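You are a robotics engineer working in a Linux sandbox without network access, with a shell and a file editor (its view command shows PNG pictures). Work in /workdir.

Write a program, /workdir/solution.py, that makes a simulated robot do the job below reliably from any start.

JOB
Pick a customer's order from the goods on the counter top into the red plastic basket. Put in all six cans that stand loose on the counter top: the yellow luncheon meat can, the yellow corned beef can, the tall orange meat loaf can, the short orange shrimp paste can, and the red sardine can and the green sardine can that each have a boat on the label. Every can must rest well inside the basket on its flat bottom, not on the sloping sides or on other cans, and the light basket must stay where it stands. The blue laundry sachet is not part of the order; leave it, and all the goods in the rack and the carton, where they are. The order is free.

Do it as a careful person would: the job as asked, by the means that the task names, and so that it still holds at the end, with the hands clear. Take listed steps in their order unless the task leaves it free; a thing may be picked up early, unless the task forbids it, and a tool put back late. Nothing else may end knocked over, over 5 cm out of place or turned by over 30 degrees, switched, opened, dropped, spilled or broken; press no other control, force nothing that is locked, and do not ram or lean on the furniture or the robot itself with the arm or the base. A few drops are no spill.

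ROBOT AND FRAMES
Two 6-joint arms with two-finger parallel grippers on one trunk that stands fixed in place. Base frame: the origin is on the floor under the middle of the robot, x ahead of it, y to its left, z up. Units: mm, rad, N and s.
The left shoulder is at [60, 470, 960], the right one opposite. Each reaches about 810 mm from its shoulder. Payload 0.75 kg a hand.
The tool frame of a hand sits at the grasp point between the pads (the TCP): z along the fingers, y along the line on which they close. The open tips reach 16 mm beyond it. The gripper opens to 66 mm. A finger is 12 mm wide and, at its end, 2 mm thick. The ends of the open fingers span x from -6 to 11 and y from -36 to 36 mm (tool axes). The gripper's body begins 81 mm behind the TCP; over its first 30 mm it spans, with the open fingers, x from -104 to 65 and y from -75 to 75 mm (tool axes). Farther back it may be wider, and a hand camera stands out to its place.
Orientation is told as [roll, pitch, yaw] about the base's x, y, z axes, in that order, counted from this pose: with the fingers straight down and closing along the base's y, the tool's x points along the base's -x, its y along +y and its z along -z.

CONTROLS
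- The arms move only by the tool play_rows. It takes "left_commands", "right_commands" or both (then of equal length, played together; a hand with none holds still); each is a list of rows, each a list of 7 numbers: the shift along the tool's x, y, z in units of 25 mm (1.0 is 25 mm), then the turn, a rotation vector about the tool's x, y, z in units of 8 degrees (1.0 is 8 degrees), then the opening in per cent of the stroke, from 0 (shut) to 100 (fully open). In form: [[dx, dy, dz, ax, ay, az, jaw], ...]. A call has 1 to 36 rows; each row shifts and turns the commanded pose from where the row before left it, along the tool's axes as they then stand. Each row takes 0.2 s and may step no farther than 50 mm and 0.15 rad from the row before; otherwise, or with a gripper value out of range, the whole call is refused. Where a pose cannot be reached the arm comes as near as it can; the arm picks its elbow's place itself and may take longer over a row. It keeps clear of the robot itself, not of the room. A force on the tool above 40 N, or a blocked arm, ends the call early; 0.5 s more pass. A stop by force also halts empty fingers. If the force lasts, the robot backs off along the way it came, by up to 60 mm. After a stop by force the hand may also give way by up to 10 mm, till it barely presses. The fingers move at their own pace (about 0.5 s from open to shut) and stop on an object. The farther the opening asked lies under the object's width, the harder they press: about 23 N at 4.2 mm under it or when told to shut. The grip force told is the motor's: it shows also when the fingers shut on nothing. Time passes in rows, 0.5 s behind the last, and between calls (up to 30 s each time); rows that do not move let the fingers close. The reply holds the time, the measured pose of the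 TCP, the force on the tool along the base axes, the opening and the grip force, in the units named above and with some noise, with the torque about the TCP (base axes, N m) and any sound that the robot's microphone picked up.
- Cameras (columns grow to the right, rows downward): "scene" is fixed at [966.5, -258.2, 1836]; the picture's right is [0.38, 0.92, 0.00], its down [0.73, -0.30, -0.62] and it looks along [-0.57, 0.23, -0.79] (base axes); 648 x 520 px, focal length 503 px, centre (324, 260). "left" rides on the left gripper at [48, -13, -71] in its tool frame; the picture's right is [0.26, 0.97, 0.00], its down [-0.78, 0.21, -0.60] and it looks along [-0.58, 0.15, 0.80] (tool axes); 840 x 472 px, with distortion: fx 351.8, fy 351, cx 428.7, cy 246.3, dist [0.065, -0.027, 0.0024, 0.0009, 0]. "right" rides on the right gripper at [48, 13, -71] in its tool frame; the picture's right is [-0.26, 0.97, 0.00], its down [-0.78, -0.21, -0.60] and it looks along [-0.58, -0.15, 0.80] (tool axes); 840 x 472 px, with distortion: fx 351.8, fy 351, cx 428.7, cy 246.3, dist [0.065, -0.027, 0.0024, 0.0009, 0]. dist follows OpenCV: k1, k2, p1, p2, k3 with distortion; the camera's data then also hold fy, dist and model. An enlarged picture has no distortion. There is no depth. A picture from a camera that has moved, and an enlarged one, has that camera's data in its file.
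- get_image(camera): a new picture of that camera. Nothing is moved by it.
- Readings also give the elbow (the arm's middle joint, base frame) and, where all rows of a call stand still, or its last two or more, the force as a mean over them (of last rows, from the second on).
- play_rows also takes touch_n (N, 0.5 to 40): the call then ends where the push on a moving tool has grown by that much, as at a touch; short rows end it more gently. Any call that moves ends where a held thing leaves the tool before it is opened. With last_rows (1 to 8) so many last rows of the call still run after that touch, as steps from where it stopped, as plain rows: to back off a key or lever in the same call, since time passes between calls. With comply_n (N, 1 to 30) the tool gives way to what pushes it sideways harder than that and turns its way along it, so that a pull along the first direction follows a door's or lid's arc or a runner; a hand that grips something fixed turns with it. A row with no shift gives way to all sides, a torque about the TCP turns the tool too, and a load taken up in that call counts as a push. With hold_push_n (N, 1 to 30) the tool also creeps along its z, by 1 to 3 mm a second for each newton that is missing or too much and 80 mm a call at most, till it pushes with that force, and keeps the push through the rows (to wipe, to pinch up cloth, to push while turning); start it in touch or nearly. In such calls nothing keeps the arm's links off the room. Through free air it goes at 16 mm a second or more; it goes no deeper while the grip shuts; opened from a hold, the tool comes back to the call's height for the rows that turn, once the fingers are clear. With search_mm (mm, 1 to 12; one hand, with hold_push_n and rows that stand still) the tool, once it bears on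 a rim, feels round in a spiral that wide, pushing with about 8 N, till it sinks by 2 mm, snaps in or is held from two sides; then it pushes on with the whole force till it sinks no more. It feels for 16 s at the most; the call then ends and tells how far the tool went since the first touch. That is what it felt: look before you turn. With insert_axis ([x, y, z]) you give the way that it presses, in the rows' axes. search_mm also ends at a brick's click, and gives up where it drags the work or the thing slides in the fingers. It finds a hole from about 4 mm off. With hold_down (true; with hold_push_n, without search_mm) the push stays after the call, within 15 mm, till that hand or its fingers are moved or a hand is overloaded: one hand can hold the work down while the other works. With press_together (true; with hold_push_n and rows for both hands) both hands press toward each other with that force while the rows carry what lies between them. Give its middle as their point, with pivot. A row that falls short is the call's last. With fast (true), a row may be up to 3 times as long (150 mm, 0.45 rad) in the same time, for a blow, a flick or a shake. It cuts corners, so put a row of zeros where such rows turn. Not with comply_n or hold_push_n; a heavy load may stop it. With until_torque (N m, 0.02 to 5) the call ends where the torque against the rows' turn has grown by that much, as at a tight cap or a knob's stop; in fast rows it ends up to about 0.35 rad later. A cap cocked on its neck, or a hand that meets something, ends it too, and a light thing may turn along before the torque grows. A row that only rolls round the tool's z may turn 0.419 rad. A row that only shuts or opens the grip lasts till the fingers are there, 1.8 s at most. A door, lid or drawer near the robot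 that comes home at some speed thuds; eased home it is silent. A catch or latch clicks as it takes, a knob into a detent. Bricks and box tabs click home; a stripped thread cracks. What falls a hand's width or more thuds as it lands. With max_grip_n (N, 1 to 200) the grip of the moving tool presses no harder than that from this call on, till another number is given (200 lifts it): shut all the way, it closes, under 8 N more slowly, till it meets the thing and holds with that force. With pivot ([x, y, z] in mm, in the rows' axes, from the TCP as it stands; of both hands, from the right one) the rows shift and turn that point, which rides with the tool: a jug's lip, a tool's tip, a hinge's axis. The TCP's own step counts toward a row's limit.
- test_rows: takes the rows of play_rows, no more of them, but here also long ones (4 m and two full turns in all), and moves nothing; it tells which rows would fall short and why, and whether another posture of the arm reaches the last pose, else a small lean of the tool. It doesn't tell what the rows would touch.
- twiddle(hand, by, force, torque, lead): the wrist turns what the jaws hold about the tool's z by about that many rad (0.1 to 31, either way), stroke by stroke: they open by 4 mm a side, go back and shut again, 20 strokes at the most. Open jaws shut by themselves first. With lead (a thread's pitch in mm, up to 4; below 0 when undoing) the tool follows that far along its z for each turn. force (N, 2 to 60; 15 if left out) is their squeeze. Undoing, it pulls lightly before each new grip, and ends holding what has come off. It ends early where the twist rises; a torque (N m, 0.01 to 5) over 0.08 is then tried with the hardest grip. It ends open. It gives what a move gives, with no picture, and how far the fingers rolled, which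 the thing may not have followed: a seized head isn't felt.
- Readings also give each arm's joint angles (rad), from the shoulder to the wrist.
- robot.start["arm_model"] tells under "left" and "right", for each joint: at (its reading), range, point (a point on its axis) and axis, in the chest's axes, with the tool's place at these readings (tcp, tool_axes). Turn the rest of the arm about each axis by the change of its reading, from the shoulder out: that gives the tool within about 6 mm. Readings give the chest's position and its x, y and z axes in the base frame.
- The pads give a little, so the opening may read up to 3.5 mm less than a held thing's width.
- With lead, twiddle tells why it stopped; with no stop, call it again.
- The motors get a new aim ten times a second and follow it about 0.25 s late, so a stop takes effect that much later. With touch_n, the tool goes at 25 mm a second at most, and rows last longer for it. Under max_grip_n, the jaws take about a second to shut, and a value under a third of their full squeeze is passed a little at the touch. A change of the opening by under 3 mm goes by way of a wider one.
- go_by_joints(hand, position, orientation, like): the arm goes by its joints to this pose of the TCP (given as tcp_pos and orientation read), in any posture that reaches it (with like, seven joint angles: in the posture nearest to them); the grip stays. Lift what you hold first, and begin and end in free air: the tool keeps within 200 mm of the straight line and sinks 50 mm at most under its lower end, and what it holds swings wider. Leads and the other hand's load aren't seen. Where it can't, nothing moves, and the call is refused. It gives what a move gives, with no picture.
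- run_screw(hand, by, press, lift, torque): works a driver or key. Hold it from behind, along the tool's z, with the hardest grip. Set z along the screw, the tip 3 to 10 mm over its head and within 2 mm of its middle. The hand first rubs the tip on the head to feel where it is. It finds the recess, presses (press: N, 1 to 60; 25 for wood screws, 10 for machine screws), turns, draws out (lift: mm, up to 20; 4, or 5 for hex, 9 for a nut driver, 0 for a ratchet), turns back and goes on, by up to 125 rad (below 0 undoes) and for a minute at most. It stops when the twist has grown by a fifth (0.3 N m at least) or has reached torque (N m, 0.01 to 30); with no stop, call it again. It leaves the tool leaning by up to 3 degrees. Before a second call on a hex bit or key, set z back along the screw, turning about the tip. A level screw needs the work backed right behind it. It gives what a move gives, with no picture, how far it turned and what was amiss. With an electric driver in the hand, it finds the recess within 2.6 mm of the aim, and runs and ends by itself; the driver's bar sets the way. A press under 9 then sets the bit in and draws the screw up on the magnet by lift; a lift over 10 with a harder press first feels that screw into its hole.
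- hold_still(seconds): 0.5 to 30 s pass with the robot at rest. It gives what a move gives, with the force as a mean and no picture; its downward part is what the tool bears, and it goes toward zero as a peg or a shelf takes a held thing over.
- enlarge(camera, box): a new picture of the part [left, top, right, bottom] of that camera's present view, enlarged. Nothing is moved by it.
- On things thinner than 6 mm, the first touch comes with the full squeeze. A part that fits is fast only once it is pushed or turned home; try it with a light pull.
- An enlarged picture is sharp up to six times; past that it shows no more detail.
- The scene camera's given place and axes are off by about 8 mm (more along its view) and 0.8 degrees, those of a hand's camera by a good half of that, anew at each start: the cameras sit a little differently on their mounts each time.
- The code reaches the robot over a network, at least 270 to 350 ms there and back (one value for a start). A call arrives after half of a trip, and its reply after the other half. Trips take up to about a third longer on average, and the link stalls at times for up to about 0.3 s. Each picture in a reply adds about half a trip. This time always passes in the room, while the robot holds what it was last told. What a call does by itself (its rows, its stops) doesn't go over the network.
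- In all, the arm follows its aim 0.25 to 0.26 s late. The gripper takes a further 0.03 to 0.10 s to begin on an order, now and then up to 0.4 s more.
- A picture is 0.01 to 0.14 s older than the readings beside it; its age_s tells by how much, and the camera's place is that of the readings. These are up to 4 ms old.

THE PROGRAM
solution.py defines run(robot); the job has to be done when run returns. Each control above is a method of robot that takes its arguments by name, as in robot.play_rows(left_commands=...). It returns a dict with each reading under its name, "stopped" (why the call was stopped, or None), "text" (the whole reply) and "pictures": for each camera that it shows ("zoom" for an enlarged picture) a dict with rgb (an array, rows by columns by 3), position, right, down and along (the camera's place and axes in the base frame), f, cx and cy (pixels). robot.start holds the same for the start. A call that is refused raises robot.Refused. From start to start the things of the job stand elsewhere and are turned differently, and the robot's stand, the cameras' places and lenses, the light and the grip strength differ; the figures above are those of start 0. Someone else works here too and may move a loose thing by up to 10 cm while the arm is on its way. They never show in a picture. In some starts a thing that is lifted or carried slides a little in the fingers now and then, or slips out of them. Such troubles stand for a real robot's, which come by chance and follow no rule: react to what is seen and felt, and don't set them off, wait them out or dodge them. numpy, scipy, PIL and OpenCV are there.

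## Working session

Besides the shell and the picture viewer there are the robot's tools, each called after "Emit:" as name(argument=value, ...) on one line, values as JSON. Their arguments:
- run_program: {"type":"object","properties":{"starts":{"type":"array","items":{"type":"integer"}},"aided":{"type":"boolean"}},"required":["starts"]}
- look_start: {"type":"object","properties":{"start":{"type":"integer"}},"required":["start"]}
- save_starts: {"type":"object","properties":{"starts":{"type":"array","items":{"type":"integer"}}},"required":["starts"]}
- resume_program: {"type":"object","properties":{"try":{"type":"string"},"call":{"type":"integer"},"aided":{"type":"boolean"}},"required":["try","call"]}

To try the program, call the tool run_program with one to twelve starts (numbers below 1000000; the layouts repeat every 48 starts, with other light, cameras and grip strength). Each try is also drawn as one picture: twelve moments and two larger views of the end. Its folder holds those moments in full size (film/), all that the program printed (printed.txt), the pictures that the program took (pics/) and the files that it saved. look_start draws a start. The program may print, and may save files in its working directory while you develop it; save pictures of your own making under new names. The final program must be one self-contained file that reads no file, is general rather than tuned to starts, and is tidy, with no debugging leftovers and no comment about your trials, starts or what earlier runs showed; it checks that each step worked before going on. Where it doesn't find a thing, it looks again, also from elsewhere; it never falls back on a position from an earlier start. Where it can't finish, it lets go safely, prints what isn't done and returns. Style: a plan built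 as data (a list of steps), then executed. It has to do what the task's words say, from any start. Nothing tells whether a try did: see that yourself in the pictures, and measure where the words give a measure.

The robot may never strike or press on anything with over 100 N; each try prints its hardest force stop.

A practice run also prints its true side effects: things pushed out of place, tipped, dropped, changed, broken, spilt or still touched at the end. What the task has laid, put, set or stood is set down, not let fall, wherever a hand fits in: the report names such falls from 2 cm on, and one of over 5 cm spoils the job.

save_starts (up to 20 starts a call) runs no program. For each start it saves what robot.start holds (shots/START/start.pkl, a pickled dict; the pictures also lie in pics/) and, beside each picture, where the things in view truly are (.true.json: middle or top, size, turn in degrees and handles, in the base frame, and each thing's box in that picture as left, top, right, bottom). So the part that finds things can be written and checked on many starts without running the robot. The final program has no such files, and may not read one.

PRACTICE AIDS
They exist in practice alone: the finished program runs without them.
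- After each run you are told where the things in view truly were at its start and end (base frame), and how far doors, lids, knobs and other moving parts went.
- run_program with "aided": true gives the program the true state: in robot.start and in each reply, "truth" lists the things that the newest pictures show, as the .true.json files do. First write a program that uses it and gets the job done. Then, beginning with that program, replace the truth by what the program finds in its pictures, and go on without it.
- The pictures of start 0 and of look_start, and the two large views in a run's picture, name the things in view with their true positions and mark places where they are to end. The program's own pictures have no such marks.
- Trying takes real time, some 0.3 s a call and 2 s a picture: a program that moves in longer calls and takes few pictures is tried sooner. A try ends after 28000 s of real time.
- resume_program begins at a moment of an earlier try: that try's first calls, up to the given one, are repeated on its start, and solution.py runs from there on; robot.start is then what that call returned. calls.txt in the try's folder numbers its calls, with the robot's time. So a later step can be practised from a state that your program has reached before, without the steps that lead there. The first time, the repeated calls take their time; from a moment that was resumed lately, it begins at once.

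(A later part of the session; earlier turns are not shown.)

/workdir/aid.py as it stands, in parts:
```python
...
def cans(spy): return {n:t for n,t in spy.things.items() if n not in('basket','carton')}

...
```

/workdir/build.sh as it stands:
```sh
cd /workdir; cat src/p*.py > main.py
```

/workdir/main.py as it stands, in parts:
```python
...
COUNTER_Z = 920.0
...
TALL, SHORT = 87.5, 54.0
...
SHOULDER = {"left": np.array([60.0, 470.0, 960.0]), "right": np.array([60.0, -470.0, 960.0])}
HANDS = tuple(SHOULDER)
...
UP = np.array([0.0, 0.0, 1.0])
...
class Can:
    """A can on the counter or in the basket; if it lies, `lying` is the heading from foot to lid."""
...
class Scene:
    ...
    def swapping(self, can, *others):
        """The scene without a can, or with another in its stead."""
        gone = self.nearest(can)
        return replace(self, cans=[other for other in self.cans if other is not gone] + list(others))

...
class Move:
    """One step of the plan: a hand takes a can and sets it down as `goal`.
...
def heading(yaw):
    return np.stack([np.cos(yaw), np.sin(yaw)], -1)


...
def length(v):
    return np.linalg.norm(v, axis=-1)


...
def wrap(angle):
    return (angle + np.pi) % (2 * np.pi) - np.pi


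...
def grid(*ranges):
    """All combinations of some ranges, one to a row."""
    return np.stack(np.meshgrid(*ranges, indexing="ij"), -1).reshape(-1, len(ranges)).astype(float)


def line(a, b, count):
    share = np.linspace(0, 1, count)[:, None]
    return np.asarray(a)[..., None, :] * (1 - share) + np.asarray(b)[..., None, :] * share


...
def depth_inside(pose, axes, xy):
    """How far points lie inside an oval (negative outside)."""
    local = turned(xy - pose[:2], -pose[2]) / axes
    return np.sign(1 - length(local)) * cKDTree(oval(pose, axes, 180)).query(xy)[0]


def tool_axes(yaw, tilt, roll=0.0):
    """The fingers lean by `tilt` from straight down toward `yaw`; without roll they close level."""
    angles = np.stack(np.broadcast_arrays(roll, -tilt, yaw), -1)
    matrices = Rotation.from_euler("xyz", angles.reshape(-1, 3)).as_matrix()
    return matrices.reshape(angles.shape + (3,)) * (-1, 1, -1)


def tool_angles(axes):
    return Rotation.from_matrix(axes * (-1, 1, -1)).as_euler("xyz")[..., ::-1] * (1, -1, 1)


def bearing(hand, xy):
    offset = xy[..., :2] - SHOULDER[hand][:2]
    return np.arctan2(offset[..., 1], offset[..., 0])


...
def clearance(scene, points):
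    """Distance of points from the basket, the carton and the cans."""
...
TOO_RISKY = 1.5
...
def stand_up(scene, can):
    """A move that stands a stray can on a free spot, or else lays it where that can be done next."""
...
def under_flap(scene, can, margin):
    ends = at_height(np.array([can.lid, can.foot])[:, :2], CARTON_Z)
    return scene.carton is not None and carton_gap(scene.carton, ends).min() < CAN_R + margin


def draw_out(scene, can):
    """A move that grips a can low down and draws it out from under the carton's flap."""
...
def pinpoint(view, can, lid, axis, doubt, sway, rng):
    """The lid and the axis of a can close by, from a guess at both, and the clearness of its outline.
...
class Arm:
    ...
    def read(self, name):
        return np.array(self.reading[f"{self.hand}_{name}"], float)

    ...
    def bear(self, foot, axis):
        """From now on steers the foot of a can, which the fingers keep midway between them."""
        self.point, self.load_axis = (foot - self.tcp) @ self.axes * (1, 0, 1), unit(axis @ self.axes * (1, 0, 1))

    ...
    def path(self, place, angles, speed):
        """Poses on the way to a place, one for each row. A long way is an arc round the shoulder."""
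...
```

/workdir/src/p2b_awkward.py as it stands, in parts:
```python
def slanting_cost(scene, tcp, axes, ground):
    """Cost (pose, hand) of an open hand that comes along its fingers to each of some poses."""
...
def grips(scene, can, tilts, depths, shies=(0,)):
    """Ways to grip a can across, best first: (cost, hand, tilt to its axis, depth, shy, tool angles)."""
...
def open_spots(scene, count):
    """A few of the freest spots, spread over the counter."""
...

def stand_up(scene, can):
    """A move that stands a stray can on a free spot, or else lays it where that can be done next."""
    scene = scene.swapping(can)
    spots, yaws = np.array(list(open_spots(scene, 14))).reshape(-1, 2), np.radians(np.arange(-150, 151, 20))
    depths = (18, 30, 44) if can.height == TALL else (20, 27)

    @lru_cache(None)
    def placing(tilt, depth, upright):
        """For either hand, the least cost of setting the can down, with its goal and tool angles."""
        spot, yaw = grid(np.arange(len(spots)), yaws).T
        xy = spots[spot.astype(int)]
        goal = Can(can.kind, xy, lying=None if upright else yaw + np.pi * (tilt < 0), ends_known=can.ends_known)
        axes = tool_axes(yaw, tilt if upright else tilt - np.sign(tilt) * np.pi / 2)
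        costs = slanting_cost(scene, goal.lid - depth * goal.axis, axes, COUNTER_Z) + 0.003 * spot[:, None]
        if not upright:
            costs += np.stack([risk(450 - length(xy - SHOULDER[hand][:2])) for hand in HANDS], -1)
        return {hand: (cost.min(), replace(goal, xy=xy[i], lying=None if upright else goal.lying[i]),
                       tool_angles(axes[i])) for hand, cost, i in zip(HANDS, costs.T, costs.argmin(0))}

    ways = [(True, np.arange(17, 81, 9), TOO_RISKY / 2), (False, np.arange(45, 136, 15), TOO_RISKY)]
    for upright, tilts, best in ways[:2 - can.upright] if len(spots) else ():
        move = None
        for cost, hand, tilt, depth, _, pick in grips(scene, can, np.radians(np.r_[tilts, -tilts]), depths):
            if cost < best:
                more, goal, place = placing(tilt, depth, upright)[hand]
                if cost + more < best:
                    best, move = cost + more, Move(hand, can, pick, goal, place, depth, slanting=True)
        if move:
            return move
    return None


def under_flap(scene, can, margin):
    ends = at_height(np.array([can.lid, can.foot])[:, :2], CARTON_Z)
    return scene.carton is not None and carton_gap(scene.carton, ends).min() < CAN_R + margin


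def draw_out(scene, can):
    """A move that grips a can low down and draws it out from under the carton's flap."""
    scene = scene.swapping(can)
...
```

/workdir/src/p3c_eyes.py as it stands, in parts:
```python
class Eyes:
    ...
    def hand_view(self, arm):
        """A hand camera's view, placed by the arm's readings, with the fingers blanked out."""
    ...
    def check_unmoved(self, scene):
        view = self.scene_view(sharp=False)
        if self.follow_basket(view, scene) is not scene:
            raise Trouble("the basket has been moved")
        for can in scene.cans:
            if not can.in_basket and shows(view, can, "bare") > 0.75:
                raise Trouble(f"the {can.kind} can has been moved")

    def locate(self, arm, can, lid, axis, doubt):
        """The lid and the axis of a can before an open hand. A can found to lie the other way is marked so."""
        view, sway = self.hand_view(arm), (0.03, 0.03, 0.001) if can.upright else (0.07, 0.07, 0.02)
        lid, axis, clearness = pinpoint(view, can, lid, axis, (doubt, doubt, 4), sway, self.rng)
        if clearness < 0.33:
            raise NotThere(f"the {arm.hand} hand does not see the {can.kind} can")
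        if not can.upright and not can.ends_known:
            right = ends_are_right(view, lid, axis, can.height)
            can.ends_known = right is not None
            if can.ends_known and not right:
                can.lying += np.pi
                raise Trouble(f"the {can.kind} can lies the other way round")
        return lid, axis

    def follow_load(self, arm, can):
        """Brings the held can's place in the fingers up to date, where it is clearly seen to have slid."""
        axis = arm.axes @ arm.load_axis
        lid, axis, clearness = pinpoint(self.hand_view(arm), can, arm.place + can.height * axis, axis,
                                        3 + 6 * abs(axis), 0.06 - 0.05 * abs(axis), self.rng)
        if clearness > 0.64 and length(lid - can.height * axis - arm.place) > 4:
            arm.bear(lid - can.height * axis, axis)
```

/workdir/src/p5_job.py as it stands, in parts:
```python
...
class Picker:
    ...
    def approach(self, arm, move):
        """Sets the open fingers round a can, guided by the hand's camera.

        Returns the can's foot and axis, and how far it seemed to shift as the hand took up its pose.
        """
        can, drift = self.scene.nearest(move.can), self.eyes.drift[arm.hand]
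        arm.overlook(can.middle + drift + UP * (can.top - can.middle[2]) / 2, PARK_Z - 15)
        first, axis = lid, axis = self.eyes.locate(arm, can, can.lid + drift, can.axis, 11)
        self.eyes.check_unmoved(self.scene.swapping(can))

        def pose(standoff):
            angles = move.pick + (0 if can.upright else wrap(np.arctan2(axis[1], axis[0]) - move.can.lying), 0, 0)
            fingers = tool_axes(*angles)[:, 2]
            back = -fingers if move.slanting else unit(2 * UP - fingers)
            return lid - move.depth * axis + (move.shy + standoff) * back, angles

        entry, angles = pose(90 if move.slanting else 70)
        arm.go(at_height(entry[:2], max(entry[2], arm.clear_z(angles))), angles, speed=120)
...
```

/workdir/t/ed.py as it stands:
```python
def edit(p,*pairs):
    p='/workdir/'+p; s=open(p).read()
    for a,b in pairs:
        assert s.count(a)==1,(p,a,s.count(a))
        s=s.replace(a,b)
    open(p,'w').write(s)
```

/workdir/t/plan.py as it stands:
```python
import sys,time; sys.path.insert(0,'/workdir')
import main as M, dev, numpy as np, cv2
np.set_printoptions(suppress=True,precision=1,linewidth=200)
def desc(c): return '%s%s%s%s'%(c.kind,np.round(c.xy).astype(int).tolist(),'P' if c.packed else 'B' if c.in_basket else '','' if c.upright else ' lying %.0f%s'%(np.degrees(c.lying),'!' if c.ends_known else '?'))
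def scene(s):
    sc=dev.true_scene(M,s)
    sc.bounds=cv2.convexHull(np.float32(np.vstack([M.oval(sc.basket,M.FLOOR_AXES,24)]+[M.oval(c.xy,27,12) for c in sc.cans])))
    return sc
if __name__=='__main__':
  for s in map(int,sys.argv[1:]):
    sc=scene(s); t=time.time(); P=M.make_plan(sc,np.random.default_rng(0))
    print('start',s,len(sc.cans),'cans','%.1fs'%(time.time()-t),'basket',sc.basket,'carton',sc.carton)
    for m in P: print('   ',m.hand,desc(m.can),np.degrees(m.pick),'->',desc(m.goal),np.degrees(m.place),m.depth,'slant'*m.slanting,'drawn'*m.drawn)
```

```bash
cd /workdir && cat t/show.py; ls runs/020_start15/pics | tail -30; sed -n 180,190p runs/020_start15/calls.txt | cut -c1-200
```

```text
import sys; sys.path.insert(0,'/workdir')
from vis import *
run=sys.argv[1]; a,b=int(sys.argv[2]),int(sys.argv[3]); ims=[]
for e in shots(run):
    if a<=e['n']<=b and e['tag']!='survey':
        im=lib.load(e['file'])['rgb'].copy(); cv2.putText(im,'%d %s'%(e['n'],e['tag']),(5,25),0,0.8,(0,255,0),2); ims.append(im)
sheet(ims,3,scale=float(sys.argv[4]) if len(sys.argv)>4 else .7)
214_scene.json
214_scene.png
215_zoom.json
215_zoom.png
216_zoom.json
216_zoom.png
217_zoom.json
217_zoom.png
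218_zoom.json
218_zoom.png
220_left.json
220_left.png
225_right.json
225_right.png
230_left.json
230_left.png
233_scene.json
233_scene.png
234_zoom.json
234_zoom.png
235_zoom.json
235_zoom.png
236_zoom.json
236_zoom.png
237_zoom.json
237_zoom.png
239_left.json
239_left.png
244_right.json
244_right.png
180 347.9 s enlarge
181 348.4 s enlarge
182 349.0 s enlarge
183 349.6 s enlarge
184 373.5 s play_rows
185 373.9 s get_image
186 379.6 s play_rows
187 380.6 s go_by_joints
188 380.9 s get_image
189 381.5 s enlarge
190 382.0 s enlarge
```

```bash
cd /workdir && python t/show.py runs/020_start15 184 203 0.6 && ls -t v | head -3; cat vis.py
```

```text
a.png
s1.png
l1.txt
import sys,glob,pickle,json,numpy as np,cv2
sys.path.insert(0,'/workdir')
import main as M, lib, dev
from PIL import Image
from scipy.spatial.transform import Rotation as Rot
np.set_printoptions(suppress=True,precision=1,linewidth=200)
rng=np.random.default_rng(0)
_bal=M.View.balance
def _keep(s,rgb):
    g=_bal(s,rgb); s.rgb=np.float32(rgb*g); return g
M.View.balance=_keep
def canvas(v,k=1): return cv2.resize((255*np.clip(v.rgb,0,1)**0.75).astype(np.uint8),None,fx=k,fy=k,interpolation=cv2.INTER_CUBIC)
def draw(im,v,pts,col,k=1):
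    p=v.pixels(np.asarray(pts,float)).ravel(); uv=np.clip(np.c_[p.real,p.imag],-5000,5000); lib.draw(im,uv,col,k,False)
def drawcan(im,v,lid,axis,h,col,k=1):
    s=M.CanShape(v,np.array(lid,float),np.array(axis,float),h)
    s.along_outline(lambda c:draw(im,v,c,col,k) or 0)
def sheet(ims,cols,out='/workdir/v/a.png',scale=1):
    h=max(i.shape[0] for i in ims); w=max(i.shape[1] for i in ims); rows=-(-len(ims)//cols); S=np.zeros((h*rows,w*cols,3),np.uint8)
    for n,i in enumerate(ims): S[n//cols*h:n//cols*h+i.shape[0],n%cols*w:n%cols*w+i.shape[1]]=i
    Image.fromarray(cv2.resize(S,None,fx=scale,fy=scale,interpolation=cv2.INTER_AREA)).save(out)
def shots(run):
    """log entries with their picture files"""
    L=pickle.load(open(f'/workdir/{run}/log.pkl','rb')); F=[f for f in sorted(glob.glob(f'/workdir/{run}/pics/*.png'),key=lambda f:int(f.split('/')[-1].split('_')[0])) if '/000_' not in f]
    last={}
    for e in L:
        last={**last,**e['reply']}; e['reply']=last
    E=[e for e in L if e['pics']]
    assert len(E)==len(F),(len(E),len(F))
    for e,f in zip(E,F): e['file']=f
    return E
def tool(r,h): return np.array(r[h+'_tcp_pos']),Rot.from_euler('xyz',r[h+'_orientation']).as_matrix()@np.diag([-1.,1,-1])

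def stitched(E4):
    P=[lib.load(e['file']) for e in E4]
    return {**P[0],'rgb':np.vstack([np.hstack([p['rgb'] for p in P[:2]]),np.hstack([p['rgb'] for p in P[2:]])])}
def surveys(run):
    E=[e for e in shots(run) if e['tag']=='survey']
    return [E[i:i+4] for i in range(0,len(E),4)]
def scene_of(e):
    b=e['things']['basket']; b=np.array([*b['centre'][:2],np.radians(b['yaw'])]); out=[]
    for n,t in e['things'].items():
        if n in('basket','carton') or t['centre'][2]<900: continue
        xy=np.array(t['centre'][:2]); c=M.Can(dev.KIND.get(n,n),xy,in_basket=bool(M.depth_inside(b,M.FLOOR_AXES,xy)>0)); c.t=t; out.append(c)
    c=e["things"].get("carton"); return M.Scene(b,out,None if c is None else np.array(c[:2]))
RUNS=[f'runs/015_start{s}' for s in (0,1,4,5,6,8,11,12,13,16,17,19)]
def stitched(E4):
    import os
    P=[lib.load(e['file']) for e in E4]; whole=lib.load(os.path.dirname(E4[0]['file'])+'/000_scene.png')['rgb']; T=[]
    for p,e in zip(P,E4):
        l,t,r,b=e['args']['box']; T.append(p['rgb']*np.median((whole[t:b,l:r]+1.)/(p['rgb'][::2,::2]+1.)))
    return {**P[0],'rgb':np.vstack([np.hstack(T[:2]),np.hstack(T[2:])])}
import os
def mounts(run):
    f=f'/workdir/{run}/mounts.pkl'
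    if not os.path.exists(f):
        s=int(run.split('start')[1]); S=pickle.load(open(f'/workdir/shots/{s%48}/start.pkl','rb')); out={}
        for h in M.HANDS:
            v=M.View(S['pictures'][h]); p,T=tool(S,h); v.position=(v.position-p)@T; v.axes=v.axes@T
            sh,sc=M.best_fit(3,lambda t,b:M.finger_score(v,t,b),np.zeros(3),[6,6,6],3.5,rng); out[h]=(v.position+sh,v.axes,sh,sc)
        pickle.dump(out,open(f,'wb'))
    return pickle.load(open(f,'rb'))
def handview(run,e,twist=np.eye(3),**k):
    h=list(e['pics'])[0]; v=M.View(lib.load(e['file']),**k); p,T=tool(e['reply'],h); T=T@twist; m=mounts(run)[h]
    v.position,v.axes=p+T@m[0],m[1]@T.T
    for f in M.finger_edges(e['reply'][h+'_grip_width'],62): v.ignore(p+f.reshape(-1,3)@T.T)
    return h,v,p,T
def twists(run):
    f=f'/workdir/{run}/twists.pkl'
    if not os.path.exists(f):
        sys.path.insert(0,'/workdir/t'); import reg; out={}
        for e in shots(run):
            if e['tag']=='calibrate':
                h,v,p,T=handview(run,e); w,_,_=reg.manhattan(v); out[h]=M.rotation(np.radians(w)@T)
        pickle.dump(out,open(f,'wb'))
    return pickle.load(open(f,'rb'))
def truecan(e):
    n=e['tag'].split(' ',1)[1]; t=e['things'][n]; c=M.Can(dev.KIND.get(n,n),np.array(t['centre'][:2])); return c,np.array(t['centre'])+M.UP*c.height/2,t
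```

View /workdir/v/a.png

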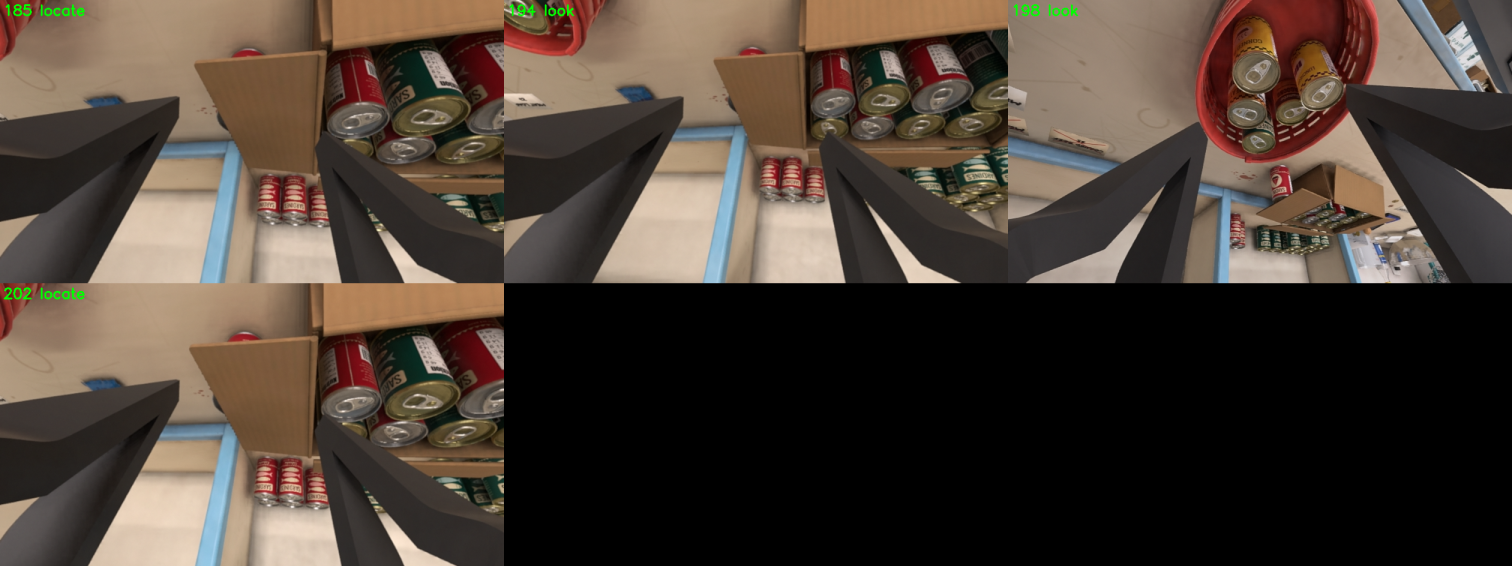

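```bash
cd /workdir && grep -B6 -A4 "slipped" runs/01[6-9]*/notes.txt runs/02*/notes.txt | grep -E "MOVE|slipped|SURVEY|STOP" | cut -c1-260
```

```text
runs/018_start1/notes.txt-MOVE 25 t39 right short[533, -104] [50. 47.  0.] -> short[380, 52] [10. 47.  0.] depth 14.0  
runs/018_start1/notes.txt-   STOP 36 stopped in row 7 (right hand): the held thing left the tool; the commanded pose is now the measured one []
runs/018_start1/notes.txt:!! 37 Trouble: the can slipped out of the fingers.
runs/018_start1/notes.txt-SURVEY 46 t97 cpu43 red[529, 457] e5; yellow[559, 602] e6; orange[378, -60] e2; green[472, -16] e1; yellow[363, 474] e3; short[543, -90] e11 | scores [0.97, 0.95, 0.89, 0.87, 0.79, 0.69]
runs/018_start1/notes.txt-MOVE 46 t97 right short[543, -90] [50. 47.  0.] -> short[380, 52] [10. 47.  0.] depth 14.0  
runs/018_start12/notes.txt-   STOP 106 stopped in row 7 (right hand): the held thing left the tool; the commanded pose is now the measured one []
runs/018_start12/notes.txt:!! 107 Trouble: the can slipped out of the fingers.
runs/018_start12/notes.txt-SURVEY 115 t241 cpu93 yellow[531, 21]P e1; yellow[528, 390] e5; green[400, -234] e1; orange[353, -374] lying 304! e1 TILT90; red[383, 190] e3; short[483, 70]P e4 | scores [0.89, 0.88, 0.86, 0.73, 0.68, 0.63]
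runs/018_start12/notes.txt-   STOP 161 stopped in row 7 (right hand): the held thing left the tool; the commanded pose is now the measured one []
runs/018_start12/notes.txt:!! 162 Trouble: the can slipped out of the fingers.
runs/018_start12/notes.txt-SURVEY 170 t368 cpu142 yellow[531, 21]P e1; yellow[528, 390] e5; orange[509, -174] e0; red[383, 190] e3; green[460, -240] lying -6! e0 TILT90; short[483, 70]P e4 | scores [0.89, 0.88, 0.76, 0.68, 0.67, 0.63]
runs/018_start7/notes.txt-MOVE 207 t429 right red[332, -32] [50. 10.  0.] -> red[471, -99]P [40. 10.  0.] depth 14.0  
runs/018_start7/notes.txt-   STOP 218 stopped in row 7 (right hand): the held thing left the tool; the commanded pose is now the measured one []
runs/018_start7/notes.txt:!! 219 Trouble: the can slipped out of the fingers.
runs/018_start7/notes.txt-SURVEY 227 t460 cpu149 red[338, -26] e6; yellow[558, -31]P e5; green[484, -30]P e1; orange[536, -90]P e2; short[541, 34]P e4; yellow[279, 247] e6 | scores [1.01, 0.97, 0.93, 0.92, 0.91, 0.83]
runs/018_start7/notes.txt-MOVE 227 t460 left yellow[279, 247] [-50.  20.   0.] -> yellow[474, 36]P [-40.  20.   0.] depth 14.0  
runs/020_start54/notes.txt-MOVE 25 t37 right short[590, -63] [40. 41.  0.] -> short[356, -92] [ 0. 41.  0.] depth 14.0 0.0  
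runs/020_start54/notes.txt-   STOP 36 stopped in row 7 (right hand): the held thing left the tool; the commanded pose is now the measured one []
runs/020_start54/notes.txt:!! 37 Trouble: the can slipped out of the fingers.
runs/020_start54/notes.txt-SURVEY 46 t98 cpu45 yellow[406, 596] e8; yellow[362, 435] e5; orange[527, -195] e6; green[339, -201] e5; red[436, 333] e2; short[688, -76] lying 347? e6 TILT90 | scores [0.99, 0.96, 0.9, 0.88, 0.77, 0.72]
runs/020_start54/notes.txt-MOVE 46 t98 left yellow[406, 596] [20. 28.  0.] -> yellow[474, 151]P [ 0. 28.  0.] depth 14.0 0.0  
```

```bash
cd /workdir && cat > t/topple.py <<'EOF'
import sys,time,pickle; sys.path.insert(0,'/workdir'); sys.path.insert(0,'/workdir/t')
import main as M, numpy as np
from plan import scene, desc
from dataclasses import replace
def cases(n,seed=0):
    rng=np.random.default_rng(seed); out=[]
    while len(out)<n:
        s=int(rng.integers(36)); sc=scene(s)
        if len(sc.cans)<6: continue
        can=sc.cans[rng.integers(6)]
        if M.under_flap(sc,can,4): continue
        rest=sc.swapping(can); way=rng.uniform(-np.pi,np.pi)
        # all others may be taken first, so only fixtures count
        far=rng.uniform(55,100); lying=way+rng.normal()*0.3
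        bare=replace(rest,cans=[])
        for d in np.arange(far,20,-5):
            c=replace(can,xy=can.xy+d*M.heading(way),lying=lying,ends_known=True)
            if M.clearance(rest,M.line(c.foot,c.lid,5)[1:4]).min()>27 and M.depth_inside(sc.basket,M.RIM_AXES,c.xy)<0: break
        else: continue
        if c.xy[0]<sc.carton[0]-420 if sc.carton is not None else False: continue
        if sc.carton is not None and c.xy[0]>sc.carton[0]+30: continue
        out.append((s,replace(bare,cans=[c]),c))
    return out
def solve(sc,c,depth=0):
    if depth>2: return 'loop'
    m=M.draw_out(sc,c) if M.under_flap(sc,c,4) else M.stand_up(sc,c)
    if m is None: return 'NONE'
    t=('drawn' if m.drawn else 'up' if m.goal.upright else 'lay')
    return t if m.goal.upright else t+'>'+solve(sc.swapping(c,m.goal),m.goal,depth+1)
if __name__=='__main__':
    from collections import Counter
    C=Counter()
    for s,sc,c in cases(int(sys.argv[1]),int(sys.argv[2]) if len(sys.argv)>2 else 0):
        t=time.time(); r=solve(sc,c); C[r]+=1
        if 'NONE' in r or 'loop' in r:
            h=min(M.HANDS,key=lambda h:M.length(c.xy-M.SHOULDER[h][:2]))
            gap=M.clearance(replace(sc,cans=[]),M.line(c.foot,c.lid,5)[1:4]).min()-27
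            print(s,desc(c),r,'far %.0f'%M.length(c.xy-M.SHOULDER[h][:2]),'askew %.0f'%np.degrees(M.wrap(c.lying-M.bearing(h,c.xy))),'gap %.0f'%gap,'basket %.0f'%-M.depth_inside(sc.basket,M.RIM_AXES,c.xy),'flap' if M.under_flap(sc,c,4) else '','%.1fs'%(time.time()-t),flush=True)
    print(C)
EOF
time python t/topple.py 150
```

```text
3 short[669, -275] lying 33! NONE far 640 askew 15 gap 108 basket 137  1.6s
30 orange[547, -277] lying -12! NONE far 524 askew -33 gap 356 basket 389  5.6s
11 green[428, 22] lying 105! NONE far 580 askew 155 gap 25 basket 69  4.4s
16 red[606, 211] lying -32! drawn>NONE far 605 askew -6 gap 37 basket 197 flap 3.2s
25 short[638, -115] lying -88! NONE far 678 askew -119 gap 202 basket 239  0.8s
33 green[467, -154] lying 83! lay>lay>lay>loop far 516 askew 46 gap 22 basket 68  10.6s
20 short[615, -173] lying 56! lay>lay>lay>loop far 629 askew 28 gap 57 basket 88  5.6s
20 green[434, -147] lying 72! lay>lay>lay>loop far 495 askew 31 gap 4 basket 50  8.8s
18 short[489, -201] lying 21! lay>lay>lay>loop far 506 askew -11 gap 28 basket 51  4.6s
26 short[657, -115] lying 24! NONE far 694 askew -7 gap 142 basket 172  0.6s
4 orange[577, -360] lying -22! NONE far 529 askew -34 gap 238 basket 275  4.3s
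8 green[490, -230] lying 49! lay>lay>lay>loop far 493 askew 20 gap 44 basket 79  10.7s
4 yellow[605, 248] lying -10! lay>lay>lay>loop far 589 askew 13 gap 29 basket 159  8.0s
18 short[532, -239] lying -1! lay>lay>lay>loop far 525 askew -27 gap 73 basket 102  3.3s
27 yellow[567, 257] lying -55! NONE far 550 askew -32 gap 30 basket 293  4.0s
19 short[583, -167] lying 84! NONE far 604 askew 54 gap 95 basket 132  1.4s
27 short[489, -347] lying 94! lay>lay>lay>loop far 446 askew 78 gap 88 basket 126  3.7s
24 short[514, -208] lying 124! lay>lay>lay>loop far 524 askew 94 gap 38 basket 76  9.8s
26 orange[581, -98] lying 25! NONE far 640 askew -11 gap 96 basket 124  0.9s
2 short[625, -236] lying -41! lay>lay>lay>loop far 611 askew -63 gap 145 basket 186  3.5s
31 orange[534, -153] lying 42! NONE far 570 askew 9 gap 52 basket 95  1.0s
22 orange[543, -125] lying 1! NONE far 593 askew -34 gap 119 basket 147  0.9s
2 yellow[575, 376] lying -4! drawn>NONE far 523 askew 6 gap 1 basket 291 flap 2.4s
1 short[565, -173] lying -41! NONE far 586 askew -72 gap 247 basket 283  2.6s
15 short[528, -269] lying -4! lay>lay>lay>loop far 509 askew -27 gap 147 basket 177  5.2s
22 short[706, -166] lying -26! NONE far 714 askew -52 gap 221 basket 265  0.1s
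22 green[382, 23] lying 87! NONE far 550 askew 141 gap 2 basket 39  1.0s
25 orange[490, -234] lying 22! NONE far 490 askew -7 gap 286 basket 318  2.2s
8 orange[541, -394] lying -12! lay>lay>lay>loop far 487 askew -21 gap 219 basket 251  6.2s
32 short[567, -250] lying 79! lay>lay>lay>loop far 553 askew 56 gap 118 basket 154  2.0s
8 short[643, -285] lying 47! lay>lay>lay>loop far 611 askew 29 gap 172 basket 201  3.3s
Counter({'up': 96, 'lay>up': 20, 'NONE': 15, 'lay>lay>lay>loop': 14, 'drawn>NONE': 2, 'drawn>lay>up': 2, 'drawn>up': 1})
real	5m44.758s
user	5m31.497s
sys	0m1.222s
```

```bash
cd /workdir && grep -h -B1 "TAKEN" runs/01[6-9]*/notes.txt runs/02*/notes.txt | grep load | cut -c1-200; echo; grep -h " load " runs/01[6-9]*/notes.txt runs/02*/notes.txt | awk '{print $4}' | sort | uniq -c | tr '\n' ' '; cat t/place.py
```

```text
   load 43 clear 0.71 foot moved [ 0.8 -4.3 -0.8] axis [ 1.   1.3 -0. ] TAKEN err [-0.   2.9  1.7] w 52.3 ('true-read', array([-4.3,  6.8,  3.7]), 'tilt', 1)
   load 45 clear 0.87 foot moved [-2.3 -3.3 -0.5] axis [-0.7  1.4  0. ] TAKEN err [-0.3 -2.7  2.7] w 52.3 ('true-read', array([-7.8,  3.1,  3.2]), 'tilt', 8)
   load 148 clear 0.76 foot moved [-10.3  -0.5  -2.6] axis [ 7.1  0.1 -0.5] TAKEN err [-0.2  2.7  3.5] w 52.7 ('true-read', array([ 116.3,  326.2, -114.6]), 'tilt', 0)
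   load 175 clear 0.64 foot moved [-0.9  0.9 -0.1] axis [ 1.5 -1.1 -0. ]  err [-2.4 -1.9  3.7] w 52.7 ('true-read', array([-0.9, -1.8,  2.9]), 'tilt', 1)
   load 177 clear 0.78 foot moved [ 0.9  1.  -4.8] axis [-0.7 -1.2 -0.1] TAKEN err [-0.8 -0.9 -1.6] w 52.7 ('true-read', array([-3.3, -1.7,  2.6]), 'tilt', 4)
   load 121 clear 0.78 foot moved [ 2.9 -1.5 -7.5] axis [-1.3  0.6 -0.1] TAKEN err [-1.   0.6 -4.3] w 52.8 ('true-read', array([-3.9,  7.8,  5.3]), 'tilt', 2)
   load 246 clear 0.73 foot moved [-0.1 -0.  -0.1] axis [0.2 0.3 0. ]  err [-0.9 -0.4  1.4] w 52.9 ('true-read', array([-1.1, -4. ,  0.4]), 'tilt', 1)
   load 248 clear 0.81 foot moved [ 0.2 -0.2 -4. ] axis [ 0.   0.4 -0. ] TAKEN err [ 0.6 -1.7  0.7] w 52.9 ('true-read', array([-4.7, -0.2,  1.2]), 'tilt', 2)
   load 253 clear 0.81 foot moved [ 0.2 -0.2 -6.6] axis [-0.1  0.4 -0. ] TAKEN err [-0.6 -0.1  2.1] w 52.9 ('true-read', array([-4. , -1.2,  1.3]), 'tilt', 2)
   load 145 clear 0.84 foot moved [ 1.6 -1.7 -0.3] axis [ 0.2 -0.   0. ]  err [-0.2 -1.3 -5.4] w 52.9 ('true-read', array([-5.3, -0.8, -1.7]), 'tilt', 2)
   load 150 clear 0.68 foot moved [ 4.2  1.  -0.6] axis [ 0.1  0.  -0. ] TAKEN err [-1.7 -0.1  1.8] w 52.9 ('true-read', array([-7.2, -3. , -0.4]), 'tilt', 0)
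   load 43 clear 0.66 foot moved [ 3.5  2.4 -0.6] axis [ 0. -0.  0.] TAKEN err [ 0.2 -1.2  3. ] w 52.6 ('true-read', array([-6.6,  0.8, -2.2]), 'tilt', 1)
   load 182 clear 0.66 foot moved [ 0.8  0.1 -4. ] axis [-0.1 -0.2  2.7] TAKEN err [ 1.3 -1.5 -1.5] w 51.8 ('true-read', array([ 43. ,  -3.3, -42.5]), 'tilt', 89)
   load 217 clear 0.72 foot moved [ 0.6 -0.1 -1.6] axis [-0.5  0.  -0. ]  err [ 1.1 -1.1  1.3] w 52.8 ('true-read', array([-1. ,  2.4, -1.6]), 'tilt', 0)
   load 222 clear 0.65 foot moved [ 2.2  3.1 -1.9] axis [ 0.1  0.  -0. ] TAKEN err [-1.9  0.1  0.2] w 52.8 ('true-read', array([-4.5,  0.3, -0.6]), 'tilt', 1)
   load 311 clear 0.71 foot moved [ 7.9 -3.3 -2.2] axis [-2.9  0.5 -0.2] TAKEN err [ 0.5 -0.3  1.1] w 53.1 ('true-read', array([-8.1,  4.7,  2.1]), 'tilt', 1)
   load 198 clear 0.69 foot moved [ 0.2  0.2 -6.4] axis [ 0.4 -0.1  0. ] TAKEN err [ 0.3 -0.7  0.6] w 52.5 ('true-read', array([-2.3, -0.7,  6.7]), 'tilt', 1)
   load 200 clear 0.80 foot moved [-0.5  0.9  6.4] axis [ 0.2 -0.2  0. ] TAKEN err [1.6 0.8 3. ] w 52.5 ('true-read', array([-4.2, -1.3,  1.4]), 'tilt', 1)
   load 133 clear 0.77 foot moved [-0.1  0.3 -0.6] axis [ 0.1 -0.1 -0. ]  err [1.3 1.6 0.5] w 52.8 ('true-read', array([ 0.2, -2. , -0.4]), 'tilt', 1)
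   load 136 clear 0.67 foot moved [ 3.5 -5.9 -1.8] axis [-0.7  1.7 -0. ] TAKEN err [0.5 1.7 1.5] w 52.8 ('true-read', array([-5. ,  2.6,  1. ]), 'tilt', 0)
   load 166 clear 0.83 foot moved [ 0.2 -0.   0.1] axis [-0.1 -0.1 -0. ]  err [ 0.2  0.  -0.6] w 53.0 ('true-read', array([ 0.6, -0. ,  0.7]), 'tilt', 0)
   load 171 clear 0.64 foot moved [ 2.5 -6.3  7.7] axis [-2.6  4.9 -0.2] TAKEN err [-1.3  0.8  0. ] w 53.0 ('true-read', array([-3.2,  4.3, -8. ]), 'tilt', 1)
   load 161 clear 0.91 foot moved [-0.1  0.4 -0.1] axis [-0.2 -0.3 -0. ]  err [-0.4  0.3  1. ] w 52.4 ('true-read', array([-1.6,  0.4, -1.3]), 'tilt', 1)
   load 163 clear 0.77 foot moved [ 2.  -8.6 -4.8] axis [-0.7  1.7 -0.1] TAKEN err [ 0.4  3.1 -1.6] w 52.4 ('true-read', array([-4.7,  9.8, -2.3]), 'tilt', 2)
   load 111 clear 0.76 foot moved [ 0.7  0.7 -1.1] axis [ 0.4 -0.5  0. ]  err [-2.6 -0.6  0.3] w 52.8 ('true-read', array([-4.4,  2.1,  0.6]), 'tilt', 4)
   load 116 clear 0.71 foot moved [ 4.5  0.1 -0.2] axis [-1.2  0.2 -0. ] TAKEN err [-3.  -0.1  2.4] w 52.6 ('true-read', array([-5.9,  2. , -0.1]), 'tilt', 2)
   load 59 clear 0.76 foot moved [-1.   0.4 -0.1] axis [-0.  -0.5 -0. ]  err [-0.   0.7  3.1] w 52.4 ('true-read', array([ 0.3, -2.2, -3.9]), 'tilt', 0)
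   load 61 clear 0.86 foot moved [-0.1  0.2 -6.3] axis [-0.9  0.1 -0. ] TAKEN err [ 0.4 -0.   1.2] w 52.7 ('true-read', array([-1.1,  6.1, -4.7]), 'tilt', 2)
   load 200 clear 0.73 foot moved [ 5.8 -2.4 -1. ] axis [-2.8  0.2 -0.1] TAKEN err [-1.2 -0.4  0.4] w 52.5 ('true-read', array([-4.6, 11.7,  3.5]), 'tilt', 1)

      1 0.27       1 0.29       1 0.33       1 0.34       1 0.38       1 0.39       2 0.42       1 0.45       1 0.49       1 0.50       1 0.52       3 0.53       3 0.55       2 0.57       4 0.58       1 0.59       1 0.60       5 0.61       4 0.62       4 0.63       5 0.64       3 0.65       9 0.66       4 0.67      10 0.68       5 0.69       5 0.70      12 0.71      16 0.72      10 0.73      18 0.74      16 0.75      18 0.76      19 0.77      21 0.78      13 0.79      18 0.80      24 0.81      10 0.82       9 0.83      11 0.84      11 0.85       8 0.86       6 0.87       2 0.88       2 0.89       5 0.90       3 0.91       2 0.92       1 0.93       2 0.94       2 0.95       1 0.96       1 0.97       1 0.99       1 1.02 import sys,re,pickle,numpy as np; sys.path.insert(0,'/workdir')
import main as M
np.set_printoptions(suppress=True,precision=1,linewidth=200)
rows=[]
for run in sys.argv[1:]:
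    L=pickle.load(open(run+'/log.pkl','rb')); N=open(run+'/notes.txt').read().split('\n'); move=None
    for l in N:
        if l.startswith('FIX'): b=np.array(re.search(r'basket \[([^\]]*)\]',l).group(1).split(),float); byaw=float(re.search(r'basket \[[^\]]*\] (\S+)',l).group(1))
        if l.startswith('MOVE'):
            m=re.search(r'(left|right) .* -> (\w+)\[(-?\d+), (-?\d+)\]P \[([^\]]*)\]',l); move=m and (m.group(1),m.group(2),np.array(m.group(3,4),float),np.array(m.group(5).split(),float)); read=None
        if l.startswith('!!'): move=None
        if l.startswith('   open') and move: read=np.array(re.search(r'place \[([^\]]*)\]',l).group(1).split(),float)
        if l.startswith('SURVEY') and move:
            T=L[int(l.split()[1])-1]['truth'] or []; T=[t for e in L[int(l.split()[1])-5:int(l.split()[1])] for t in e['truth'] or []]
            C=np.array([t['centre'] for t in T if t['name'].endswith(' can')]); B=[t for t in T if t['name']=='plastic basket'][0]
            c=C[M.length(C[:,:2]-move[2]).argmin()][:2]; tb=np.array([*B['centre'][:2],np.radians(B['yaw'])])
            e=(c-tb[:2])-(move[2]-b); planned=M.depth_inside(np.r_[b,np.radians(byaw)],M.FLOOR_AXES,move[2])-27; got=M.depth_inside(tb,M.FLOOR_AXES,c)-27
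            br=M.bearing(move[0],move[2]); s=1 if move[0]=='left' else -1
            rows.append((s,move[3][1],s*(move[3][0]-np.degrees(br)),M.length(move[2]-M.SHOULDER[move[0]][:2]),*M.turned(e,-br)*(1,s),planned,got,*M.turned(read[:2]-move[2],-br)*(1,s)))
            if len(sys.argv)<4: print(run,move[0],move[1],np.array(rows[-1]))
            move=None
R=np.array(rows); print('n',len(R),'radial/tangential error mean',R[:,4:6].mean(0),'sd',R[:,4:6].std(0),'max',M.length(R[:,4:6]).max().round(1)); print('read miss mean',R[:,8:].mean(0),'sd',R[:,8:].std(0))
print('planned wall',np.sort(R[:,6])[:12],'\ngot',np.sort(R[:,7])[:12])
X=np.c_[np.ones(len(R)),(R[:,1]-35)/20,R[:,2]/30,(R[:,3]-650)/50]; co=np.linalg.lstsq(X,R[:,4:6],rcond=None)[0]; print(co.T,(R[:,4:6]-X@co).std(0))
```

```bash
cd /workdir && cp -r src src_021 && cat > t/e1.py <<'EOF'
from ed import edit
edit('src/p5_job.py',
('''        first, axis = lid, axis = self.eyes.locate(arm, can, can.lid + drift, can.axis, 11)
        self.eyes.check_unmoved(self.scene.swapping(can))
''','''        lid, axis = can.lid + drift, can.axis
        if not move.drawn:
            lid, axis = self.eyes.locate(arm, can, lid, axis, 11)
        first = lid
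        self.eyes.check_unmoved(self.scene.swapping(can))
'''))
edit('src/p3c_eyes.py',
('''        lid, axis, clearness = pinpoint(view, can, lid, axis, (doubt, doubt, 4), sway, self.rng)
        if clearness < 0.33:
''','''        finds = [pinpoint(view, can, lid, axis, (doubt, doubt, 4), sway, self.rng)]
        if finds[0][2] < 0.55:
            finds.append(pinpoint(view, can, lid, axis, (14, 14, 6), sway, self.rng))
        lid, axis, clearness = max(finds, key=lambda found: found[2])
        if clearness < 0.33:
'''),
('''        """Brings the held can's place in the fingers up to date, where it is clearly seen to have slid."""
        axis = arm.axes @ arm.load_axis
        lid, axis, clearness = pinpoint(self.hand_view(arm), can, arm.place + can.height * axis, axis,
                                        3 + 6 * abs(axis), 0.06 - 0.05 * abs(axis), self.rng)
        if clearness > 0.64 and length(lid - can.height * axis - arm.place) > 4:
            arm.bear(lid - can.height * axis, axis)
''','''        """Brings the held can's place in the fingers up to date, where it is clearly seen to have slid down."""
        axis = arm.axes @ arm.load_axis
        lid, seen, clearness = pinpoint(self.hand_view(arm), can, arm.place + can.height * axis, axis,
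                                        (2.5, 2.5, 9), 0.04 - 0.03 * abs(axis), self.rng)
        slide = (lid - can.height * seen - arm.place)[2]
        if clearness > 0.64 and abs(slide) > 3.5:
            arm.bear(arm.place + slide * UP, axis if axis[2] > 0.7 else seen)
'''))
s=open('/workdir/src/p2b_awkward.py').read()
a,b=s.index('def stand_up'),s.index('def under_flap')
s=s[:a]+'''def stand_up(scene, can):
    """A move that stands a stray can on a free spot, or else lays it so that this can be done next."""
    scene = scene.swapping(can)
    spots = np.array(list(open_spots(scene, 14)))
    rank, yaw = grid(np.arange(len(spots)), np.radians(np.arange(-180, 180, 20))).T
    xy, depths = spots[rank.astype(int)], (18, 30, 44) if can.height == TALL else (20, 27)

    @lru_cache(None)
    def holding(upright, tilt, depth, shy):
        """For each of the places, the cost (place, hand) and the axes of a hand at the can."""
        goal = Can(can.kind, xy, lying=None if upright else yaw)
        axes = tool_axes(yaw, tilt) if upright else tool_axes(yaw + np.pi * (tilt < 0), tilt - np.sign(tilt) * np.pi / 2)
        tcp = goal.lid - depth * goal.axis - shy * axes[..., 2]
        return slanting_cost(scene, tcp, axes, COUNTER_Z) + 0.003 * rank[:, None], axes

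    def best(upright, tilts, depths, later, least):
        move = None
        for cost, hand, tilt, depth, shy, pick in grips(scene, can, np.radians(np.r_[tilts, -tilts]), depths, (0, 8)):
            if cost < least:
                costs, axes = holding(upright, tilt, depth, shy)
                costs = cost + costs[:, HANDS.index(hand)] + later
                i = costs.argmin()
                if costs[i] < least:
                    goal = Can(can.kind, xy[i], lying=None if upright else yaw[i], ends_known=can.ends_known)
                    least, move = costs[i], Move(hand, can, pick, goal, tool_angles(axes[i]), depth, shy, slanting=True)
        return move

    def standing_next():
        ways = product(np.radians((44, 62, -53)), depths[:1], [0])
        return np.min([holding(False, *way)[0] + holding(True, *way)[0].min(0) for way in ways], (0, 2))

    if not len(spots):
        return None
    return (best(True, np.arange(17, 81, 9), depths, 0, TOO_RISKY / 2)
            or not can.upright and best(False, np.arange(30, 151, 12), [can.height / 2], standing_next(), TOO_RISKY)
            or best(True, np.arange(17, 81, 9), depths, 0, 2 * TOO_RISKY))


'''+s[b:]
open('/workdir/src/p2b_awkward.py','w').write(s)
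EOF
cd t && python e1.py && cd .. && sh build.sh && time python t/topple.py 150
```

```text
16 red[606, 211] lying -32! drawn>NONE far 605 askew -6 gap 37 basket 197 flap 2.2s
27 yellow[567, 257] lying -55! NONE far 550 askew -32 gap 30 basket 293  4.0s
22 orange[543, -125] lying 1! NONE far 593 askew -34 gap 119 basket 147  2.3s
22 short[706, -166] lying -26! NONE far 714 askew -52 gap 221 basket 265  1.0s
Counter({'up': 103, 'lay>up': 39, 'drawn>lay>up': 3, 'NONE': 3, 'drawn>NONE': 1, 'drawn>up': 1})
real	5m29.605s
user	5m28.163s
sys	0m0.725s
```

```bash
cd /workdir && cat > t/top2.py <<'EOF'
import sys; sys.path.insert(0,'/workdir/t')
from topple import *
s,kind,x,y,h=int(sys.argv[1]),sys.argv[2],*map(float,sys.argv[3:6])
sc=scene(s); print([desc(c) for c in sc.cans],sc.basket,sc.carton); c=M.Can(kind,np.array([x,y]),lying=np.radians(h),ends_known=True); sc=replace(sc,cans=[c])
print('spots',np.array(list(M.open_spots(sc.swapping(c),14))).tolist())
t=np.arange(30,151,12)
for g in M.grips(sc.swapping(c),c,np.radians(np.r_[t,-t]),[c.height/2],(0,8))[:6]: print(round(g[0],2),g[1],np.degrees(g[2]).round(),g[3:5],np.degrees(g[5]))
for k in range(3):
    m=M.draw_out(sc,c) if M.under_flap(sc,c,4) else M.stand_up(sc,c)
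    if not m: print('none'); break
    print(m.hand,desc(m.can),np.degrees(m.pick),'->',desc(m.goal),np.degrees(m.place),m.depth,m.shy,m.drawn)
    if m.goal.upright: break
    sc=sc.swapping(c,m.goal); c=m.goal
EOF
python t/top2.py 22 orange 543 -125 1; python t/top2.py 27 yellow 567 257 -55;  python t/top2.py 16 red 606 211 -32; python t/top2.py 6 short 685 -70 -13
```

```text
['green[368, -51]', 'red[531, 391]', 'yellow[428, 424]', 'yellow[394, 339]', 'orange[513, -122]', 'short[620, -144]'] [481.  147.    1.5] None
spots [[560.0, -80.0], [452.0, 376.0], [500.0, -68.0], [512.0, 364.0], [440.0, -44.0], [548.0, -20.0], [608.0, -128.0], [380.0, -32.0], [416.0, 316.0]]
0.05 right 138.0 (np.float64(43.75), np.float64(0.0)) [ 2.1 48.  -1.5]
0.06 right 126.0 (np.float64(43.75), np.float64(0.0)) [ 1.7 36.  -1.2]
0.17 right 138.0 (np.float64(43.75), np.float64(0.0)) [-8.9 47.2 13.3]
0.18 right 126.0 (np.float64(43.75), np.float64(8.0)) [ 1.7 36.  -1.2]
0.18 right 138.0 (np.float64(43.75), np.float64(8.0)) [ 2.1 48.  -1.5]
0.18 right 114.0 (np.float64(43.75), np.float64(0.0)) [-3.  23.7  9.8]
none
['green[408, -369]', 'red[590, 185]', 'yellow[547, 273]', 'yellow[374, 129]', 'orange[556, -423]', 'short[468, -444]'] [ 457.  -119.    -0.2] [755. 400.]
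spots [[500.0, 124.0], [488.0, -356.0], [440.0, 100.0], [524.0, 184.0], [512.0, 64.0], [476.0, -296.0], [476.0, -416.0], [560.0, 112.0], [536.0, -404.0], [428.0, -344.0], [452.0, 40.0], [452.0, 172.0], [536.0, -308.0], [536.0, 244.0]]
0.09 left 138.0 (np.float64(43.75), np.float64(0.0)) [-60.5  47.8   7.4]
0.1 left 114.0 (np.float64(43.75), np.float64(0.0)) [-57.2  23.9   5.5]
0.1 left 126.0 (np.float64(43.75), np.float64(0.0)) [-58.6  35.8   6.2]
0.14 left 138.0 (np.float64(43.75), np.float64(0.0)) [-49.5  47.8  -7.4]
0.18 left 114.0 (np.float64(43.75), np.float64(8.0)) [-57.2  23.9   5.5]
0.19 left 126.0 (np.float64(43.75), np.float64(8.0)) [-58.6  35.8   6.2]
none
['green[409, -294]', 'red[528, 259]', 'yellow[505, 134]', 'yellow[390, 153]', 'orange[487, -410]', 'short[578, -425]'] [454.  -83.    1.2] [755. 400.]
spots [[512.0, -344.0], [488.0, 172.0], [500.0, -284.0], [440.0, 124.0], [560.0, -404.0], [500.0, 112.0], [440.0, -296.0], [512.0, 232.0], [560.0, -296.0], [488.0, -404.0], [548.0, -236.0], [392.0, 76.0]]
0.08 left 138.0 (np.float64(43.75), np.float64(0.0)) [-34.2  48.    3. ]
0.15 left 126.0 (np.float64(43.75), np.float64(0.0)) [-33.5  36.    2.5]
0.2 left 138.0 (np.float64(43.75), np.float64(8.0)) [-34.2  48.    3. ]
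0.23 left 126.0 (np.float64(43.75), np.float64(8.0)) [-40.6  35.1  14.7]
0.24 left 138.0 (np.float64(43.75), np.float64(8.0)) [-45.   46.6  17.6]
0.25 left 114.0 (np.float64(43.75), np.float64(8.0)) [-37.3  23.4  13.1]
left red[606, 211] lying -32! [-33.2  30.    2.3] -> red[571, 230] lying -32! [-33.2  30.    2.3] 54.0 0.0 True
none
['green[340, -196]', 'red[434, 332]', 'yellow[403, 589]', 'yellow[360, 431]', 'orange[526, -189]', 'short[588, -57]'] [425.  121.   -1.6] [705. 400.]
spots [[476.0, -116.0], [416.0, -128.0], [404.0, 424.0], [416.0, 364.0], [524.0, -68.0], [404.0, 496.0], [368.0, -176.0], [428.0, -68.0], [536.0, -128.0], [464.0, -176.0], [368.0, -80.0], [404.0, 304.0], [536.0, -8.0], [404.0, 568.0]]
none
```

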